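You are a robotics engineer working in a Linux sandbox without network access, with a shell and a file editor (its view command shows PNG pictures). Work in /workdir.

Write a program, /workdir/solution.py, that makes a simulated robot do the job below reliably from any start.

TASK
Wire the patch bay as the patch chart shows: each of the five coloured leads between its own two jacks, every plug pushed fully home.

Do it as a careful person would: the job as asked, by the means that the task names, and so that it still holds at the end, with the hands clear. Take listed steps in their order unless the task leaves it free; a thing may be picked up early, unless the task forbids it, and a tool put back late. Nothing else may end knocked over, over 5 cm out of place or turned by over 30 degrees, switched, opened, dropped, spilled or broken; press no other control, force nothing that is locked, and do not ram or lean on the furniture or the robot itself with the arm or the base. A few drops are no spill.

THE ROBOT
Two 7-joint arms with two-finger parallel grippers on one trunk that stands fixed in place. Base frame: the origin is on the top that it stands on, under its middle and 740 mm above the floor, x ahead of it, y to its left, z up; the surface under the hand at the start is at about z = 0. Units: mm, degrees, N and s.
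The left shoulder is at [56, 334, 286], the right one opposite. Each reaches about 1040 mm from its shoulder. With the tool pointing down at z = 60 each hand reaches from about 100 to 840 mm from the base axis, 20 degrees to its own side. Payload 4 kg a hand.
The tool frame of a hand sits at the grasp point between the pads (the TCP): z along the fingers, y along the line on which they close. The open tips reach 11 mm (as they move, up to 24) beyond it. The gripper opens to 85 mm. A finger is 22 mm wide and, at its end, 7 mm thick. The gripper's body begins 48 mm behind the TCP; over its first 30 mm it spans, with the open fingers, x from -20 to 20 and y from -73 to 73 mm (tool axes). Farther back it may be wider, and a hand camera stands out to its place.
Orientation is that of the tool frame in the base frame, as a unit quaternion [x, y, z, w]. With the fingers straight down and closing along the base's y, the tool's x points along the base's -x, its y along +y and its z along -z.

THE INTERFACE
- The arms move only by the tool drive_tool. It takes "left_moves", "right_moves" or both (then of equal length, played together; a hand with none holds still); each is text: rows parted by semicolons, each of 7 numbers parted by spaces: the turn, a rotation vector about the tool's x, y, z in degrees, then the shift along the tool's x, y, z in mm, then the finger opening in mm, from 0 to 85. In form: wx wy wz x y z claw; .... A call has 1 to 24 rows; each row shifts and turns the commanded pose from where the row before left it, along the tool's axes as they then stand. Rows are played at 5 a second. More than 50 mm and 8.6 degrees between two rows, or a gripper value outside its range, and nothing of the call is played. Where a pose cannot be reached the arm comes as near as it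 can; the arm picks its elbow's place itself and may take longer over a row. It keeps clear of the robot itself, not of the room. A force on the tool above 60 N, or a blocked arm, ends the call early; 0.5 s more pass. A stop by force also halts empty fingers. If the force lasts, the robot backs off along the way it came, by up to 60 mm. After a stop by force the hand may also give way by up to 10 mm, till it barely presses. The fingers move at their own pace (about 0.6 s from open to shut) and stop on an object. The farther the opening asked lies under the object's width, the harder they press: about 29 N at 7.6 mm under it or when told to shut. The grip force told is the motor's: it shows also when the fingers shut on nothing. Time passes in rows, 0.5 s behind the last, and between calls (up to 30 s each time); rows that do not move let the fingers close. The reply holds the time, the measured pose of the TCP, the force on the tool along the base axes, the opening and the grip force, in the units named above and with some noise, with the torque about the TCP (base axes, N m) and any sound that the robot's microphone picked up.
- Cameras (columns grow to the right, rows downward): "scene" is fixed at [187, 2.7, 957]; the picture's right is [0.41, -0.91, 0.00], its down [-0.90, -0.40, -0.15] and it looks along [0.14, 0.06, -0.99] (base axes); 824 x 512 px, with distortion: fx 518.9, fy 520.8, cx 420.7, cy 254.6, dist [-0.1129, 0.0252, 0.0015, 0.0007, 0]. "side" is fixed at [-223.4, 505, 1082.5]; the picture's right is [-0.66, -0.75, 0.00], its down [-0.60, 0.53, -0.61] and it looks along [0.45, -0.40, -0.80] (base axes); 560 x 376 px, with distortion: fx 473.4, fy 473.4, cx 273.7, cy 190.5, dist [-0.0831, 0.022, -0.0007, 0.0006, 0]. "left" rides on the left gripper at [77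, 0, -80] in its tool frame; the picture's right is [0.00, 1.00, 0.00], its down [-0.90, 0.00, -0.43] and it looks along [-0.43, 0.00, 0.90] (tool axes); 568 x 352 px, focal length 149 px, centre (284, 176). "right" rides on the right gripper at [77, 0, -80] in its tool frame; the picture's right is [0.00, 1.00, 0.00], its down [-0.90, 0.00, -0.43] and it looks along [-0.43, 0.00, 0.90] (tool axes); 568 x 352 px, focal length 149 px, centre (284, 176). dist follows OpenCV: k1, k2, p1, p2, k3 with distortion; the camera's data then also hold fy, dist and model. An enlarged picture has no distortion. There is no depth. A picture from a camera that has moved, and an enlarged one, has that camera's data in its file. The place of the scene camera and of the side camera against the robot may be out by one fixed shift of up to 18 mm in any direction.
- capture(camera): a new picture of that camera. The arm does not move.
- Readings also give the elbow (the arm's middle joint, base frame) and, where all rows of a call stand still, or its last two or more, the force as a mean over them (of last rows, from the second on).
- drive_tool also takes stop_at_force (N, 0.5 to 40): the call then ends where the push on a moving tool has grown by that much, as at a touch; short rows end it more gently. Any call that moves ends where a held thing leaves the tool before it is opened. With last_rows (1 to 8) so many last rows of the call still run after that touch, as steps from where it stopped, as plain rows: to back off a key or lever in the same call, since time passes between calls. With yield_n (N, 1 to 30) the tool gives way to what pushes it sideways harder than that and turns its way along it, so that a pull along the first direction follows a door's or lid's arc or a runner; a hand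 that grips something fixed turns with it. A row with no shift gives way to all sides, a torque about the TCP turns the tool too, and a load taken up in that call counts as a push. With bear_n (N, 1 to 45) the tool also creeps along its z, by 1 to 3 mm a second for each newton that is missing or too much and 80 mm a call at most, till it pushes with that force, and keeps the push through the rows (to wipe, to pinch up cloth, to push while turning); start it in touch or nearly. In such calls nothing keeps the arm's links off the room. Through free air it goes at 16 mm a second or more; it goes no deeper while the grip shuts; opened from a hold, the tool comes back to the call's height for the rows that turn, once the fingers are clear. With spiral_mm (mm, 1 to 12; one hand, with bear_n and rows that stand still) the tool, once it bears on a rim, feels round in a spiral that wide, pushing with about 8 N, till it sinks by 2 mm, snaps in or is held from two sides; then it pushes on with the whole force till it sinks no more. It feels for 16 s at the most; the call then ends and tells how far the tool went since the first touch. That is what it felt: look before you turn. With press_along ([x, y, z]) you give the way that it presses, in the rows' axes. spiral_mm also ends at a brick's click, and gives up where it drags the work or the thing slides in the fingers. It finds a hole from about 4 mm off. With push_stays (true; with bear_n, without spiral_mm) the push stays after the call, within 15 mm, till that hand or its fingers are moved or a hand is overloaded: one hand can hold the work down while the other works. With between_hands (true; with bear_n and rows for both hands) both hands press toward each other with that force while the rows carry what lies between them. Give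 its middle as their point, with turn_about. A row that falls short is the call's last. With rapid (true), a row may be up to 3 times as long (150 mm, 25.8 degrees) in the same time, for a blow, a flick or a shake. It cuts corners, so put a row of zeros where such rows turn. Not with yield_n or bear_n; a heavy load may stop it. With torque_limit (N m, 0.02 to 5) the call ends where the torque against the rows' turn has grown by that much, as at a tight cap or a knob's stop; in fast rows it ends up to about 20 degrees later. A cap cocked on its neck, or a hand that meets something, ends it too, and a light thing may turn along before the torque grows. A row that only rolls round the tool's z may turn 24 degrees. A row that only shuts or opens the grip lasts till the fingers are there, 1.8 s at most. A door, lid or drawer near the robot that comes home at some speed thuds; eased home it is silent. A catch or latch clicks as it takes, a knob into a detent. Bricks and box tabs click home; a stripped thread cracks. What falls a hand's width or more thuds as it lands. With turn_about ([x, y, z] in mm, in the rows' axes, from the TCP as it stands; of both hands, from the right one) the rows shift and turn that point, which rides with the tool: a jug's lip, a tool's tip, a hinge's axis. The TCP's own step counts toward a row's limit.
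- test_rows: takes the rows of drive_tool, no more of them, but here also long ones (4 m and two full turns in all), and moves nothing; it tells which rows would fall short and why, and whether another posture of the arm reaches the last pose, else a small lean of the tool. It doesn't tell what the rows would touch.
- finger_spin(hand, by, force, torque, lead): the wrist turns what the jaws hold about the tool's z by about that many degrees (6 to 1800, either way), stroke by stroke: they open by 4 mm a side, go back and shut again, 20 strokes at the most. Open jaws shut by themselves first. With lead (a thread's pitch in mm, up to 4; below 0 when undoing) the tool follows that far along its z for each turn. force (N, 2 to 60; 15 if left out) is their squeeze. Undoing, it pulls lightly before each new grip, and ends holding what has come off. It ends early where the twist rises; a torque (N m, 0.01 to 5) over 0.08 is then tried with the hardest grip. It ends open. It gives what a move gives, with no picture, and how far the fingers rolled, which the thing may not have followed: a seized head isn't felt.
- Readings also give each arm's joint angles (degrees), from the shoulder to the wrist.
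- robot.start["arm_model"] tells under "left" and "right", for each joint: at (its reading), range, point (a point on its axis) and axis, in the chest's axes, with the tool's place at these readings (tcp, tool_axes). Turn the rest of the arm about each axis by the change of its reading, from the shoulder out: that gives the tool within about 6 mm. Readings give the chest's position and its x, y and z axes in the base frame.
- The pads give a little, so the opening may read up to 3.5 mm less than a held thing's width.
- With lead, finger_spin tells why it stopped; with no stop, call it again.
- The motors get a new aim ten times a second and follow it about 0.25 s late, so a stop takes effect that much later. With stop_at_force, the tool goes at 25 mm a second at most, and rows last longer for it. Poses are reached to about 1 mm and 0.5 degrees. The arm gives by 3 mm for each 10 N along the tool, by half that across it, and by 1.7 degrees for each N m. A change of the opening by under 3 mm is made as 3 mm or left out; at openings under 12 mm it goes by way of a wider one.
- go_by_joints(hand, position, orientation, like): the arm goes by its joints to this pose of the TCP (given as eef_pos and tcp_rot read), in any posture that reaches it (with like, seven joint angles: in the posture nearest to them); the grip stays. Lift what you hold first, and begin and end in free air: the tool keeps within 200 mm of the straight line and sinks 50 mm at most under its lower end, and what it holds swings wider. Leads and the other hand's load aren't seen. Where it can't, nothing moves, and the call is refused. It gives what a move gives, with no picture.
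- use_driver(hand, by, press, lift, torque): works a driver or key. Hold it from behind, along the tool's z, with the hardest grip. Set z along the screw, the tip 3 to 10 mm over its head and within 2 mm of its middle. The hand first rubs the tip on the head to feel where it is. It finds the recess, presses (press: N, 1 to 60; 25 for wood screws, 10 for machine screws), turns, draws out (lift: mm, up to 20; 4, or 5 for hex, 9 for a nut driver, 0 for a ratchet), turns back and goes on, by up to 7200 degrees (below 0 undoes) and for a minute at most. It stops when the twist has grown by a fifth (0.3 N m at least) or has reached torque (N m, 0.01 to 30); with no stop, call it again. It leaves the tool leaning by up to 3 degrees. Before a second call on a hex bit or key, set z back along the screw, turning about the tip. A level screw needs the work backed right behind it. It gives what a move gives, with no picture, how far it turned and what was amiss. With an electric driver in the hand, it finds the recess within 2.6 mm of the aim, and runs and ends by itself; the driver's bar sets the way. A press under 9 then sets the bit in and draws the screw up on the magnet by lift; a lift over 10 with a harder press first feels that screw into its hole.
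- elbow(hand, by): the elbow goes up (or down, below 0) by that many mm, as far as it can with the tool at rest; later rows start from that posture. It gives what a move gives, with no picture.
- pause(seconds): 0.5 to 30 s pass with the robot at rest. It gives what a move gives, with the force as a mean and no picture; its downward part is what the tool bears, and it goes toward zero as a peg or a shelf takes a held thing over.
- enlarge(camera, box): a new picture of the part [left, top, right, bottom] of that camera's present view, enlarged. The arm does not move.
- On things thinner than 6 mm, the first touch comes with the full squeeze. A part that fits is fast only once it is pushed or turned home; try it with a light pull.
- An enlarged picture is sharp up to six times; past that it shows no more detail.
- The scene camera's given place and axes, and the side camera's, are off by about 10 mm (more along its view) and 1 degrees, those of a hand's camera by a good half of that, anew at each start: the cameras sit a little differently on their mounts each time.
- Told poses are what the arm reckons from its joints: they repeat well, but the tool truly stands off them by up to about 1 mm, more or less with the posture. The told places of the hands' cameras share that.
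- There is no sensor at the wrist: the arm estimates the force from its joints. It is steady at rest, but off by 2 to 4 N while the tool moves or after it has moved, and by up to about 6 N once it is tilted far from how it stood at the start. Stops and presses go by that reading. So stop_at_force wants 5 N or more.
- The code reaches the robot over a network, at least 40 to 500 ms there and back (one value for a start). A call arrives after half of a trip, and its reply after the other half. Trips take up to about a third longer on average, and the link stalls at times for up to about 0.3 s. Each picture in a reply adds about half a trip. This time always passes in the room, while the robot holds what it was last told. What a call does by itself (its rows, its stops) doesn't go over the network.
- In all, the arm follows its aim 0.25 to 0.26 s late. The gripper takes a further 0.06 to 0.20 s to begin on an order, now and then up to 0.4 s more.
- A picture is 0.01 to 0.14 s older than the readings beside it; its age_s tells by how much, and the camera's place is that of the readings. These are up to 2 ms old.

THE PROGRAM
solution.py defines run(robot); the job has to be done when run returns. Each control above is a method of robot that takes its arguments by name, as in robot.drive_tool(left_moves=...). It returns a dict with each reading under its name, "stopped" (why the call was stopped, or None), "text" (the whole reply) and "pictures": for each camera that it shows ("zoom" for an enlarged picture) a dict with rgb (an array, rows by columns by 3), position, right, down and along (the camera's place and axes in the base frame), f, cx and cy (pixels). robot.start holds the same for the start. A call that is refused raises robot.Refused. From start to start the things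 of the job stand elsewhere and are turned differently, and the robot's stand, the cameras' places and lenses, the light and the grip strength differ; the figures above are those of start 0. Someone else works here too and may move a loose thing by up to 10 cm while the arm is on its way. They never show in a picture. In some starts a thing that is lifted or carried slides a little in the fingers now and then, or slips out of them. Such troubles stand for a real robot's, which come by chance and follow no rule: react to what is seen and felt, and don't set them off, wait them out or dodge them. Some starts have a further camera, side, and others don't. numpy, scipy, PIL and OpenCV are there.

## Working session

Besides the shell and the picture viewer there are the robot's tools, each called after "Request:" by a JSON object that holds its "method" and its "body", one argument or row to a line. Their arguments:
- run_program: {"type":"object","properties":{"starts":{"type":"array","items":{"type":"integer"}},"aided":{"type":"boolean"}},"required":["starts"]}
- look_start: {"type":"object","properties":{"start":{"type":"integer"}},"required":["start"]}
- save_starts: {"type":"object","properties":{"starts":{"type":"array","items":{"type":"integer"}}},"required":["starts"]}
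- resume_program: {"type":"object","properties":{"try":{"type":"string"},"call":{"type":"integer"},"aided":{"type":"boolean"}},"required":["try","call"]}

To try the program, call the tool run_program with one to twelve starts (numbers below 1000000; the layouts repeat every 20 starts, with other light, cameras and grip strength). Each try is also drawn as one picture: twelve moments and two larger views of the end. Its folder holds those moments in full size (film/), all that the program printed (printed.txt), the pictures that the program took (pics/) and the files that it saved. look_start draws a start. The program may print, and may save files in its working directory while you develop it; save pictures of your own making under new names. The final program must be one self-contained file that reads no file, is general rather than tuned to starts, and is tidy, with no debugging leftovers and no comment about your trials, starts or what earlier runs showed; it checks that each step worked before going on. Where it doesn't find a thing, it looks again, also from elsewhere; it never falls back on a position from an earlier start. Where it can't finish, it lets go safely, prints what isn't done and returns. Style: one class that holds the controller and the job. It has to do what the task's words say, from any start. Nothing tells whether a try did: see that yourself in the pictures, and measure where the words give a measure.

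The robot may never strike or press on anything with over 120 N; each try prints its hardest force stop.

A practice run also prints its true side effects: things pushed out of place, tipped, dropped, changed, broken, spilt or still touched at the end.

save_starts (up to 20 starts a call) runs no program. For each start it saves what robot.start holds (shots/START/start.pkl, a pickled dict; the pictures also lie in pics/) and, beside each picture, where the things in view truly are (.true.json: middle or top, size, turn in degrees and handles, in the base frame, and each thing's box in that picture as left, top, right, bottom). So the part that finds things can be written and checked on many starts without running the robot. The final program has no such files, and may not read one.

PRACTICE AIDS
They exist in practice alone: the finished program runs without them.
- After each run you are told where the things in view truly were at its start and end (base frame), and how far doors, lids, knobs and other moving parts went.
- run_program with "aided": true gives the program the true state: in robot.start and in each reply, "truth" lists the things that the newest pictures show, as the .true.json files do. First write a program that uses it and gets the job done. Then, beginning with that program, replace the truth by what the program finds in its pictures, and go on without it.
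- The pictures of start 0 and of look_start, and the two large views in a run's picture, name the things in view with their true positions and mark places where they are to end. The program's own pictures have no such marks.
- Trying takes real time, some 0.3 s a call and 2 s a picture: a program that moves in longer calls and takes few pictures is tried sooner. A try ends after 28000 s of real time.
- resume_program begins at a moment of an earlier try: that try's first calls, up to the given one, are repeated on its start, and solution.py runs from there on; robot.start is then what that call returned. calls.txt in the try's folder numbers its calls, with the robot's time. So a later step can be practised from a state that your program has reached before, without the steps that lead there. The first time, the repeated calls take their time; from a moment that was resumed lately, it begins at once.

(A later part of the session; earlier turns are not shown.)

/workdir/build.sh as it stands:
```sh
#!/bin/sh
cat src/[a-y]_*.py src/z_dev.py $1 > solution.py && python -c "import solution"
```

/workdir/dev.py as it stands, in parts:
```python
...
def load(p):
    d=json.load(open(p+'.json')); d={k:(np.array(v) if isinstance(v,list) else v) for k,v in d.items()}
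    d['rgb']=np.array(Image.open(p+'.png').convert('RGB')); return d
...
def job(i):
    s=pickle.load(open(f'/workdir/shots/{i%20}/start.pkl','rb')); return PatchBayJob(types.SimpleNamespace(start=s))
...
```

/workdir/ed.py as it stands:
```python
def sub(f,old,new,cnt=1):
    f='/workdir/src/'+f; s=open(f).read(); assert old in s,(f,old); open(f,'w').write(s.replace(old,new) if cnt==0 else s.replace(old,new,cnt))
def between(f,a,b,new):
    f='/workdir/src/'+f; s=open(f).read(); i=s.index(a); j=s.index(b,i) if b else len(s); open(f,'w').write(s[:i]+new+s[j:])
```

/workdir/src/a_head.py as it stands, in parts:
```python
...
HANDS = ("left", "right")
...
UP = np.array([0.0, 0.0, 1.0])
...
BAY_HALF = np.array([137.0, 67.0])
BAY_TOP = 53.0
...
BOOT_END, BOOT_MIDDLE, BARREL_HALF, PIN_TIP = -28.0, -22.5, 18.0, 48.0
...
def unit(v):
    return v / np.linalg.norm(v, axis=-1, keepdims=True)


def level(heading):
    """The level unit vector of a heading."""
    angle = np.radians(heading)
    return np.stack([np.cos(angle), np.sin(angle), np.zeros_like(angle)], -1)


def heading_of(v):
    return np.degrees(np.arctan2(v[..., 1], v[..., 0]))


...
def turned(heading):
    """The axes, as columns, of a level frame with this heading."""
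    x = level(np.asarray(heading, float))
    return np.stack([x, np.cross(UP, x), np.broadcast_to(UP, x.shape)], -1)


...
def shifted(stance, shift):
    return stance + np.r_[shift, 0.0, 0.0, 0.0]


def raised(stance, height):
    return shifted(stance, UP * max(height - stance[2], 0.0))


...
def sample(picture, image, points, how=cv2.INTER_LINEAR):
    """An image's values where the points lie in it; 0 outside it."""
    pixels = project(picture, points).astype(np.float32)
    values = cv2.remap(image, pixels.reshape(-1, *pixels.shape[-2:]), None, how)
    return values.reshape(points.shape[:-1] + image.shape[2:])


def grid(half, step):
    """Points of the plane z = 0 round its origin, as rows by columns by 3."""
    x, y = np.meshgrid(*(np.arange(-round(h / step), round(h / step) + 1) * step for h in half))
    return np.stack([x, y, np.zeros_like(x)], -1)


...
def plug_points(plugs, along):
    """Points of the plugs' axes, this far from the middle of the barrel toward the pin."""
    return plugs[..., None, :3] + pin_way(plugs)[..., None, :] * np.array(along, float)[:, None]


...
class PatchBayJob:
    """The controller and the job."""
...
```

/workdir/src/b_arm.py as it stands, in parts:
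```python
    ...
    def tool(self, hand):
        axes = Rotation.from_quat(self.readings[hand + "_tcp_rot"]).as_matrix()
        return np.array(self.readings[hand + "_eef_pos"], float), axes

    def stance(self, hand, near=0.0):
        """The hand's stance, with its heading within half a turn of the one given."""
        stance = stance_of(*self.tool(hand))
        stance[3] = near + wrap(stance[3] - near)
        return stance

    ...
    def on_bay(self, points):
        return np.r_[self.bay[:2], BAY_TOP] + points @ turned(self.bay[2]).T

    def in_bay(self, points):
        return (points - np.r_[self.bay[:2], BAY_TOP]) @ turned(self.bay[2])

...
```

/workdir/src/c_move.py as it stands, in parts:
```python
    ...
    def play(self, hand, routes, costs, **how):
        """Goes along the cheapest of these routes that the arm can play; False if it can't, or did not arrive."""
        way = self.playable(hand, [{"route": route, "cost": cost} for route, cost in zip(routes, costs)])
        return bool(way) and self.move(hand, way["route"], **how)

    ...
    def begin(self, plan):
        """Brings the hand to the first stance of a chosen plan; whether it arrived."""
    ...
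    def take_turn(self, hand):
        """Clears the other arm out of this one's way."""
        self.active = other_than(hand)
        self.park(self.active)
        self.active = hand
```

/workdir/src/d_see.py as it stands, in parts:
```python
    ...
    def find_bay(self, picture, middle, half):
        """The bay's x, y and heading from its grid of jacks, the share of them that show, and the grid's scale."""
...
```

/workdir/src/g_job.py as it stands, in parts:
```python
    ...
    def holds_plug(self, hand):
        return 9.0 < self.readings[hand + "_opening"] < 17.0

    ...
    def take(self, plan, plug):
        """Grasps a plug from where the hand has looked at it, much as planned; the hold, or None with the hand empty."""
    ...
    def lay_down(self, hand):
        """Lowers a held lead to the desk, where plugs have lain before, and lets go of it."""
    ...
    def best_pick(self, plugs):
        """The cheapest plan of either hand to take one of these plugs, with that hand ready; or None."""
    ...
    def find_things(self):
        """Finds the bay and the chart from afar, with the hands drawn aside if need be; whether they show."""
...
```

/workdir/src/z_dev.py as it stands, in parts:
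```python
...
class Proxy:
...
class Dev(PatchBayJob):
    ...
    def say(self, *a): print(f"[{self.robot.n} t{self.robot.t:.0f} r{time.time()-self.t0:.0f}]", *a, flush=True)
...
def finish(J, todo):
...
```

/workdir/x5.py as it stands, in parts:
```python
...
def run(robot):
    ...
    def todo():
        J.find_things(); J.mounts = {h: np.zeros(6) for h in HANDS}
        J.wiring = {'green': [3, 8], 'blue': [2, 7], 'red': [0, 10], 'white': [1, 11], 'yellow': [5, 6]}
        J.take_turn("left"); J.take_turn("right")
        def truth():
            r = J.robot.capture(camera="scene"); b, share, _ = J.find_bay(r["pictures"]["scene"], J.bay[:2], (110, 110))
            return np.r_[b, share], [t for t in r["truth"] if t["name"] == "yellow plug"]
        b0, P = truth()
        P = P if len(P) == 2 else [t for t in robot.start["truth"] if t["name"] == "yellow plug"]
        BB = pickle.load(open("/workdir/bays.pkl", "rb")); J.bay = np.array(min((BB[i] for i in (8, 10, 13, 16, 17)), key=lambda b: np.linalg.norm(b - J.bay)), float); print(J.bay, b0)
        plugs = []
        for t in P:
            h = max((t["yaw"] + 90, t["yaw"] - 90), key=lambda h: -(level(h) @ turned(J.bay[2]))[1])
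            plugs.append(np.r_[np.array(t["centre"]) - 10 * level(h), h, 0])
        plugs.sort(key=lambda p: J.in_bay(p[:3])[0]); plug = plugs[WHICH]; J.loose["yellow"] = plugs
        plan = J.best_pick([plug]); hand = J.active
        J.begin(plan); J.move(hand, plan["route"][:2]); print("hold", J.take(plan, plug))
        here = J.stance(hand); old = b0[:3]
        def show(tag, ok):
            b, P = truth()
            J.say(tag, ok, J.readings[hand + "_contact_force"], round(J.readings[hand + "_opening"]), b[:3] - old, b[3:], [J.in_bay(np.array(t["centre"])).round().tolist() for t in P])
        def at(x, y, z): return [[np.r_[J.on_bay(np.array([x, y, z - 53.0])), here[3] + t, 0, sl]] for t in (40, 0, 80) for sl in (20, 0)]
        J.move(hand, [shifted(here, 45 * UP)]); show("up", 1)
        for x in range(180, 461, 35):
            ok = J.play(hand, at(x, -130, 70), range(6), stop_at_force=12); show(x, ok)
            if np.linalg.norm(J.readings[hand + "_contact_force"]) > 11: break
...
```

```bash
cd /workdir; cat > t_view.py <<'E'
from dev import *
BB=pickle.load(open('bays.pkl','rb'))
ims=[];labs=[]
for i in map(int,sys.argv[1:]):
    J=job(i); J.bay=np.array(BB[i],float)
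    s=J.robot.start['pictures']
    pts=grid((330,230),1.0)[::-1]; 
    W=J.on_bay(pts-UP*(BAY_TOP-3))
    for name in ('scene','left','right'):
        p=s[name]
        im=sample(p,p['rgb'],W)
        im=np.ascontiguousarray(im)
        cv2.rectangle(im,(330-137,230-67),(330+137,230+67),(255,0,255),1)
        if name=='scene': ims.append(im); labs.append(i)
T=[]
for im,l in zip(ims,labs):
    c=np.ascontiguousarray(im[...,::-1]); cv2.putText(c,str(l),(4,18),0,0.7,(0,255,255),2); T.append(c)
while len(T)%3: T.append(np.zeros_like(T[0]))
cv2.imwrite('v/a.png',np.vstack([np.hstack(T[i:i+3]) for i in range(0,len(T),3)]))
E
OMP_NUM_THREADS=1 python t_view.py 0 6 8 10 13 16 17 2 3; cat /tmp/pall.txt | tail -22
```

```text
start 6
  order g0.1 b1.7 r0.1 w1.7 y0.6 36s
  green  r c2.0 a66 r0 h10 lift480 | show first r j3 c1.9 5/158 z165 s-45 sw | catch c0.5 158>158 a45  | in3 45  | in8 150  3s
  blue   l c1.6 a55 r0 h-88 lift480 | show first l j7 c3.8 -170/46 z245 s-45 sw | catch c5.2 6>6 a45  | in7 150  | in2 75  3s
  red    l c0.4 a45 r0 h-103 lift480 | show first l j0 c0.8 165/18 z245 s-45 sw | catch c0.6 18>18 a45  | in0 165  | in10 30  4s
  white  r c2.0 a55 r0 h-67 lift480 | show first r j11 c4.0 15/131 z165 s-10 sw | catch c3.8 151>131 a45  | in11 15  | in1 105  2s
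  yellow l c2.3 a55 r0 h-74 lift480 | show first l j6 c1.7 165/46 z245 s-45 sw | catch c2.5 6>46 a45  | in6 165  | in5 45  3s
start 7
  order g0.0 w0.1 r2.4 b0.9 y0.0 61s
  green  l c1.2 a45 r0 h3 lift480 | show first l j8 c1.3 -120/42 z165 s-45 sw | catch c4.0 2>42 a45  | in8 -120  | in3 45  8s
  white  l c1.6 a55 r0 h-78 lift480 | show first l j1 c0.3 -120/42 z245 s-45 | catch c4.7 22>22 a45  | in1 -120  | in11 30  10s
  red    l c0.1 a45 r0 h-100 lift480 | show first l j0 c3.7 -135/42 z245 s-45 | catch c5.9 22>2 a35  | in0 -135  | in10 75  9s
  blue   r c0.9 a45 r0 h-64 lift480 FAILED ValueError('too many PARKFAIL 8s
  yellow r c3.3 a55 r0 h-100 lift480 FAILED ValueError('too many  11s
start 9
  order b0.2 w0.3 y0.3 r3.4 g5.4 70s
  blue   r c1.0 a55 r0 h-74 lift480 | show first r j2 c1.8 30/133 z165 s-45 sw | catch c3.6 173>173 a45  | in2 30  | in7 135  5s
  white  l c1.2 a55 r0 h-120 lift480 | show first l j1 c1.1 150/20 z245 s-45 sw | catch c0.7 20>20 a45  | in1 150  | in11 45  7s
  yellow r c1.4 a55 r0 h-84 lift480 | show first r j5 c1.7 30/133 z165 s-45 sw | catch c2.9 173>153 a45  | in5 30  | in6 135  6s
  red    l c0.9 a45 r0 h-106 lift360 | show first l j10 c5.8 135/20 z245 s-45 sw | catch c2.2 20>40 a45  | in10 120  | in0 90  4s
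  green  l c1.3 a55 r0 h18 lift480 | show first l j3 c7.2 145/-62 z245 s-45 sw | catch c3.9 -62>-42 a35  | in3 105  | in8 -60  5s
start 11
```

View /workdir/v/a.png

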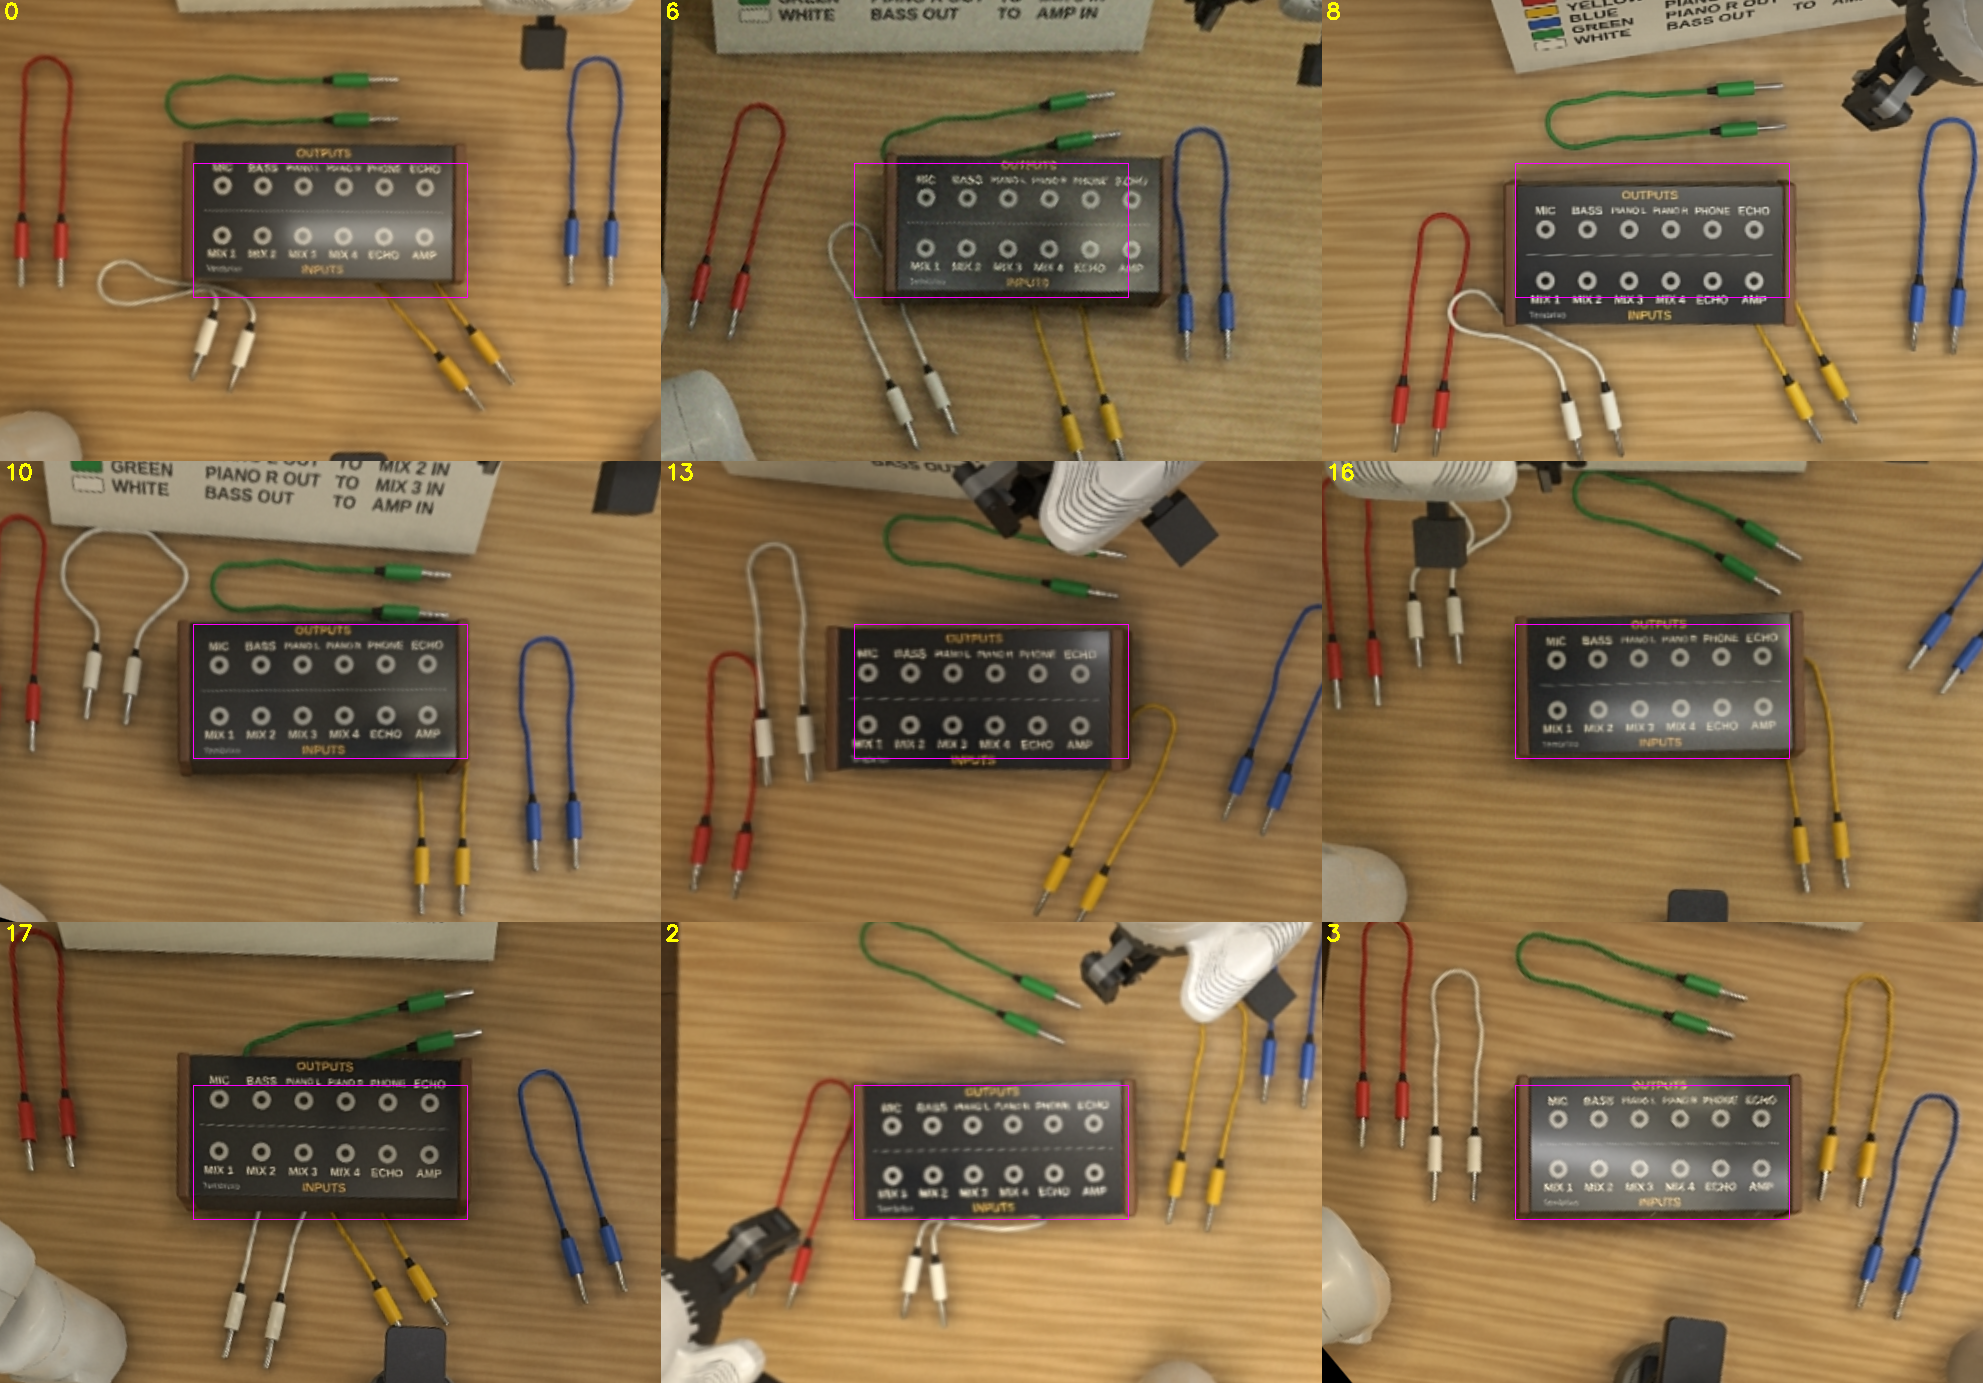

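```bash
cd /workdir; for r in 026_start10 026_start13 026_start16 026_start8 027_start10 027_start8 028_start10 028_start16 029_start10; do echo "== $r"; head -c 2200 runs/$r/printed.txt; done; tail -5 runs/028_start10/calls.txt | cut -c1-300
```

```text
== 026_start10
Traceback (most recent call last):
  File "solution.py", line 2042, in finish
    todo()
    ~~~~^^
  File "solution.py", line 2066, in todo
    J.bay = np.r_[b[:2], J.bay[2] + (wrap(2 * (b[2] - J.bay[2])) / 2)]; print(J.bay, b)
                                               ~^^^
IndexError: list index out of range

[3 t18 r41] END seated 0 places 0
== 026_start13
Traceback (most recent call last):
  File "solution.py", line 2042, in finish
    todo()
    ~~~~^^
  File "solution.py", line 2066, in todo
    J.bay = np.r_[b[:2], J.bay[2] + (wrap(2 * (b[2] - J.bay[2])) / 2)]; print(J.bay, b)
                                               ~^^^
IndexError: list index out of range

[3 t16 r36] END seated 0 places 0
== 026_start16
Traceback (most recent call last):
  File "solution.py", line 2042, in finish
    todo()
    ~~~~^^
  File "solution.py", line 2066, in todo
    J.bay = np.r_[b[:2], J.bay[2] + (wrap(2 * (b[2] - J.bay[2])) / 2)]; print(J.bay, b)
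                                               ~^^^
IndexError: list index out of range

[3 t19 r40] END seated 0 places 0
== 026_start8
Traceback (most recent call last):
  File "solution.py", line 2042, in finish
    todo()
    ~~~~^^
  File "solution.py", line 2066, in todo
    J.bay = np.r_[b[:2], J.bay[2] + (wrap(2 * (b[2] - J.bay[2])) / 2)]; print(J.bay, b)
                                               ~^^^
IndexError: list index out of range

[3 t16 r37] END seated 0 places 0
== 027_start10
[] []
Traceback (most recent call last):
  File "solution.py", line 2042, in finish
    todo()
    ~~~~^^
  File "solution.py", line 2069, in todo
    h = max((t["yaw"] + 90, t["yaw"] - 90), key=lambda h: -(level(h) @ turned(J.bay[2]))[1])
  File "solution.py", line 2069, in <lambda>
    h = max((t["yaw"] + 90, t["yaw"] - 90), key=lambda h: -(level(h) @ turned(J.bay[2]))[1])
                                                                              ~~~~~^^^
IndexError: list index out of range

[3 t16 r25] END seated 0 places 0
== 027_start8
[] []
Traceback (most recent call last):
  File "solution.py", line 2042, in finish
    todo()
    ~~~~^^
  File "solution.py", line 2069, in todo
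    h = max((t["yaw"] + 90, t["yaw"] - 90), key=lambda h: -(level(h) @ turned(J.bay[2]))[1])
  File "solution.py", line 2069, in <lambda>
    h = max((t["yaw"] + 90, t["yaw"] - 90), key=lambda h: -(level(h) @ turned(J.bay[2]))[1])
                                                                              ~~~~~^^^
IndexError: list index out of range

[3 t13 r22] END seated 0 places 0
== 028_start10
[302.   43.2 -90.5] [293.8  49.5 -86.    1. ]
[4 t21 r27]  pick right cost 1.5 angle 55.0 roll 0.0 head -86 
hold [-1.7  0.  22.7 55.   0. ]
entry [113.4 -64.1] 0.0
True
[12 t40 r56] 150 True [2.0, 1.5, -9.4] 14 [-5.2  1.2 -3. ] [0.8] [[115.0, -95.0, 81.0], [165.0, -149.0, -46.0]]
[14 t44 r64] 190 True [1.8, 2.1, -8.0] 14 [-3.8 38.8 -1.5] [0.8] [[115.0, -96.0, 122.0], [222.0, -138.0, -46.0]]
[16 t46 r72] 230 True [3.0, 1.3, -11.8] 14 [-5.2  1.2 -3. ] [0.9] [[115.0, -97.0, 161.0], [223.0, -137.0, -46.0]]
[18 t50 r81] 270 True [3.1, 0.9, -12.3] 14 [18.8  2.8 -6. ] [0.5] [[115.0, -96.0, 201.0], [226.0, -137.0, -46.0]]
[20 t53 r90] 310 True [3.3, 3.0, -10.9] 14 [80.2 -0.2 -9. ] [0.3] [[116.0, -95.0, 241.0], [221.0, -127.0, -45.0]]
[22 t56 r98] 350 True [3.2, 1.0, -6.6] 14 [-44.2  77.8  -7.5] [0.1] [[114.0, -96.0, 283.0], [209.0, -120.0, -41.0]]
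    !! call 23 heard: thud
stopped in row 1 (right hand): the held thing le
[24 t58 r106] 390 False [0.3, 1.0, 0.2] 0 [-99.8 100.2 -12. ] [0.1] [[78.0, -187.0, -40.0], [92.0, -233.0, -46.0]]
[26 t62 r111] 430 True [0.9, 1.1, 0.3] 0 [-98.2 103.2 -12. ] [0.1] [[76.0, -188.0, -41.0], [94.0, -234.0, -46.0]]
[28 t65 r115] 470 True [-0.4, 0.8, -0.7] 0 [-98.2 103.2 -12. ] [0.1] [[76.0, -188.0, -41.0], [94.0, -234.0, -46.0]]
[28 t65 r115] END seated 0 places 0
== 028_start16
[269.   32.  -87.5] [267.5  25.5 -87.5   1. ]
[4 t20 r28]  pick right cost 1.5 angle 55.0 roll 0.0 head -84 
hold [-1.7  0.  22.7 55.   0. ]
entry [120.7 -64.6] 0.0
True
[12 t40 r55] 150 True [0.2, 1.4, -8.3] 14 [ 1.5 -1.   1.5] [0.9] [[125.0, -97.0, 82.0], [177.0, -181.0, -46.0]]
[14 t43 r63] 190 True [0.7, 0.9, -9.7] 14 [ 4.5 -1.   3. ] [0.9] [[125.0, -97.0, 123.0], [194.0, -210.0, -46.0]]
[16 t46 r69] 230 True [1.0, 0.8, -7.1] 14 [10.5 -4.   6. ] [0.9] [[124.0, -95.0, 164.0], [322.0, -74.0, -45.0]]
[18 t49 r76] 270 True [-0.1, 1.9, -2.4] 14 [12. -4.  6.] [0.9] [[124.0, -96.0, 202.0], [286.0, -28.0, -46.0]]
[20 t52 r82] 310 True [-0.5, 0.9, -1.5] 14 [10.5 -4.   6. ] [0.9] [[125.0, -96.0, 242.0], [241.0, -34.0, -40.0]]
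[22 t55 r88] 350 True [-1.6, 0.9, -1.5] 14 [10.5 -4.   6. ] [1.] [[124.0, -96.0, 283.0], [247.0, -35.0, -30.0]]
[24 t58 r94] 390 True [-0.1, 0.7, -1.6] 14 [12. -4.  6.] [1.] [[125.0, -97.0, 323.0], [218.0, -47.0, -22.0]]
[26 t61 r100] 430 True [0.2, -0.3, -0.8] 14 [12. -4.  6.] [1.] [[122.0, -84.0, 354.0], [148.0, -21.0, -15.0]]
[28 t64 r106] 470 True [0.5, -0.8, -2.1] 14 [12. -4.  6.] [1.] [[123.0, -84.0, 394.0], [140.0, -14.0, 24.0]]
[28 t64 r106] END seated 0 places 0
== 029_start10
[312.  38. -86.] [293.8  49.5 -86.    1. ]
[4 t23 r33]  pick right cost 1.7 angle 66.0 roll 0.0 head -91 
hold [ 0.9  0.  22.2 66.   0. ]
[11 t37 r49] up 1 [1.9, 1.7, -0.5] 14 [ 0.2 -1.   0. ] [1.] [[101.0, -167.0, -46.0], [141.0, -167.0, -1.0]]
[13 t40 r57] 180 True [0.6, 1.0, -0.1] 14 [ 0.2 -1.   0. ] [1.] [[101.0, -167.0, -46.0], [191.0, -146.0, -5.0]]
[15 t43 r63] 215 True [2.7, 1.9, -0.3] 14 [ 0.2 -1.   0. ] [1.] [[101.0, -167.0, -46.0], [225.0, -144.0, -4.0]]
[17 t46 r70] 250 True [2.1, 3.3, -1.1] 14 [ 0.2 -1.   0. ] [1.] [[101.0, -167.0, -46.0], [262.0, -145.0, -4.0]]
[19 t49 r76] 285 True [1.9, 4.1, -0.8] 14 [ 0.2 -1.   0. ] [1.] [[101.0, -167.0, -46.0], [297.0, -145.0, -4.0]]
[21 t52 r83] 320 True [2.0, 4.3, -1.1] 14 [ 0.2 -1.   0. ] [1.] [[100.0, -167.0, -46.0], [332.0, -143.0, -3.0]]
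[23 t55 r90] 355 True [2.6, 8.2, -0.8] 14 [ 0.2 -1.   0. ] [1.] [[99.0, -167.0, -46.0], [366.0, -144.0, -4.0]]
[25 t58 r99] 390 True [3.6, 11.7, -2.9] 14 [ -7.2 -19.    0. ] [1.] [[66.0, -156.0, -46.0], [399.0, -142.0, -4.0]]
[25 t58 r99] END seated 0 places 0
24 58.7 s capture
25 61.7 s drive_tool
26 61.9 s capture
27 64.6 s drive_tool
28 65.0 s capture
```

```bash
cd /workdir; cp -r src src_bak_1950; cat > /tmp/e1.py <<'E'
from ed import *
between('g_job.py','    def lift(self, hand):','    def lay_down(self, hand):','''    def draw_up(self, hand, heights, force):
        """Slowly raises the hand, as nearly straight and as high as the arm can; False if a pull stops it."""
        here = self.stance(hand)
        inward = unit((self.models[hand]["points"][1] - here[:3]) * [1, 1, 0])
        routes, costs = [], []
        for height, far, slant in product(heights, (0, 70, 140), (here[5], 0.0, -45.0)):
            top = raised(shifted(here, far * inward), height)
            routes.append([raised(here, 110), np.r_[top[:4], 0.0, slant]])
            costs.append((heights[0] - height) / 50 + far / 70 + abs(slant - here[5]) / 100)
        return self.play(hand, routes, costs, stop_at_force=force) or not self.readings["stopped"]

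    def cord_entry(self, plug):
        """Where the cord of a plug comes nearest to the bay's edge if it runs on straight, and how near that is."""
        cord = self.in_bay(plug_points(plug, np.arange(BOOT_END, -190.0, -5.0)))[:, :2]
        edge = np.clip(cord, -BAY_HALF, BAY_HALF)
        gaps = np.linalg.norm(cord - edge, axis=1)
        first = np.argmin(gaps + 0.3 * np.arange(len(cord)))
        return self.on_bay(np.r_[edge[first], -BAY_TOP]), gaps[first]

    def draw_to(self, hand, places, costs):
        """Draws a held lead gently to the cheapest of these places that the hand can get to."""
        here, routes, prices = self.stance(hand), [], []
        for (place, cost), turn, slant in product(zip(places, costs), (0, -40, 40), (here[5], 0.0)):
            end = np.r_[place, here[3] + turn, 0.0, slant]
            routes.append([raised(here, min(place[2], 70.0)), end])
            prices.append(cost + abs(turn) / 80 + abs(slant - here[5]) / 100)
        self.play(hand, routes, prices, stop_at_force=6)

    def lift(self, hand, plugs):
        """Draws up a lead that lay with its plugs in these poses, the held one first; whether it hangs free.

        A cord may run under the bay, even round a foot. A short pull from right over the bay's edge
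        lifts that edge without dragging it, and a low pull draws out what has come loose.
        """
        entry, _ = self.cord_entry(plugs[0])
        beyond = self.in_bay(entry)[:2] / BAY_HALF
        outward = self.bay[2] + heading_of(beyond ** 5)
        over_edge = [entry + 15 * level(outward) + height * UP for height in (110, 135, 160)]
        low_pulls = list(product((280, 220, 160), range(-75, 76, 15)))
        if any(self.cord_entry(plug)[1] < 12 for plug in plugs):
            self.draw_to(hand, over_edge, range(3))
        for _ in range(8):
            if self.draw_up(hand, (330.0, 280.0), 5):
                return self.draw_up(hand, (480.0, 420.0, 360.0), 12) and self.holds_plug(hand)
            if not self.holds_plug(hand):
                break
            self.move(hand, [shifted(self.stance(hand), 25 * UP)], step=5.0, stop_at_force=12)
            self.move(hand, [shifted(self.stance(hand), -50 * UP)], step=5.0)
            self.draw_to(hand, [entry + far * level(outward + turn) + 60 * UP for far, turn in low_pulls],
                         [abs(turn) / 60 - far / 60 for far, turn in low_pulls])
            self.draw_to(hand, over_edge, range(3))
        return False

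''')
E
PYTHONPATH=. python /tmp/e1.py; cat > x6.py <<'E'

import os
def run(robot):
    J = Dev(Proxy(robot)); J.t0 = time.time(); J.pics = []; J.states = {}
    def todo():
        J.find_things(); J.mounts = {h: np.zeros(6) for h in HANDS}
        J.wiring = {'green': [3, 8], 'blue': [2, 7], 'red': [0, 10], 'white': [1, 11], 'yellow': [5, 6]}
        J.take_turn("left"); J.take_turn("right")
        def truth():
            r = J.robot.capture(camera="scene"); b, share, _ = J.find_bay(r["pictures"]["scene"], J.bay[:2], (110, 110))
            return np.r_[b, share], [t for t in r["truth"] if t["name"] == "yellow plug"]
        b0, P = truth()
        P = P if len(P) == 2 else [t for t in robot.start["truth"] if t["name"] == "yellow plug"]
        BB = pickle.load(open("/workdir/bays.pkl", "rb"))
        def yel(i): return np.mean([t["centre"] for t in json.load(open(f"/workdir/shots/{i}/pics/000_scene.true.json"))["things"] if t["name"] == "yellow plug"], 0)
        import json
        lay = min((0, 6, 8, 10, 13, 16, 17), key=lambda i: np.linalg.norm(yel(i) - np.mean([t["centre"] for t in P], 0)))
        J.bay = np.array(BB[lay], float); print(lay, J.bay, b0)
        plugs = []
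        for t in P:
            h = max((t["yaw"] + 90, t["yaw"] - 90), key=lambda h: -(level(h) @ turned(J.bay[2]))[1])
            plugs.append(np.r_[np.array(t["centre"]) - 10 * level(h), h, 0])
        plugs.sort(key=lambda p: J.in_bay(p[:3])[0] * WHICH); plug = plugs[0]; J.loose["yellow"] = plugs
        plan = J.best_pick([plug]); hand = J.active
        J.begin(plan); J.move(hand, plan["route"][:2]); print("hold", J.take(plan, plug))
        move = J.move
        def logged(hand, stances, *a, **k):
            ok = move(hand, stances, *a, **k); b, P = truth()
            J.say(k.get("stop_at_force"), ok, J.in_bay(J.tool(hand)[0]).round() + [0, 0, 53], J.stance(hand)[3:].round(), (np.array(J.readings[hand + "_contact_force"]) @ turned(J.bay[2])), round(J.readings[hand + "_opening"]), "bay", b[:3] - b0[:3], b[3:], [J.in_bay(np.array(t["centre"])).round().astype(int).tolist() for t in P])
            return ok
        J.move = logged
        print("entry", [(J.in_bay(J.cord_entry(p)[0]), J.cord_entry(p)[1]) for p in plugs])
        print("lift", PatchBayJob.lift(J, hand, plugs))
    finish(J, todo)
WHICH = 1
E
./build.sh x6.py; cat /tmp/pall.txt | tail -12; ps aux | grep t_plan | head -3
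```

```text
  green  l c1.3 a55 r0 h18 lift480 | show first l j3 c7.2 145/-62 z245 s-45 sw | catch c3.9 -62>-42 a35  | in3 105  | in8 -60  5s
start 11
  order w0.1 r0.6 g0.3 b1.3 y0.1 70s
  white  l c5.2 a90 r0 h-68 lift480 | show first l j11 c5.3 -135/66 z165 s-45 | catch c4.1 26>66 a35 | show first r j11 c0.3 45/-154 z165 s-45 | catch c1.3 -134>-154 a45  | in11 45  | in1 -150  13s
  red    l c2.9 a66 r0 h-69 lift480 | show first l j0 c1.3 -120/39 z165 s-45 | catch c3.3 19>39 a55  | in0 -120  | in10 75  9s
  green  l c2.1 a66 r0 h-11 lift480 | show first l j8 c1.8 -120/66 z245 s-45 sw | catch c3.1 26>26 a45  | in8 -120  | in3 60  11s
  blue   r c1.6 a55 r0 h-79 lift480 | show first r j2 c6.5 35/-99 z165 s-45 sw | catch c2.5 -99>-99 a45  | in2 75  | in7 -105  5s
  yellow l c1.2 a55 r0 h-87 lift480 | show first l j6 c0.8 -120/39 z245 s-45 sw | catch c0.8 39>39 a45  | in6 -120  | in5 45  5s
start 12
  order b0.1 y0.2 r2.0 g4.2 w3.6 137s
  blue   r c0.6 a45 r0 h-114 lift480 | show first r j7 c1.7 15/158 z165 s-45 sw | catch c0.8 158>158 a45  | in7 15  | in2 150  10s
  yellow l c2.1 a66 r0 h-86 lift420 | show first l j6 c1.2 150/18 z245 s-45 sw | catch c0.4 18>18 a45  | in6 150  | in5 15  9s
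agent     7593  0.0  0.0   4320  2668 ?        S    19:44   0:00 grep t_plan
```

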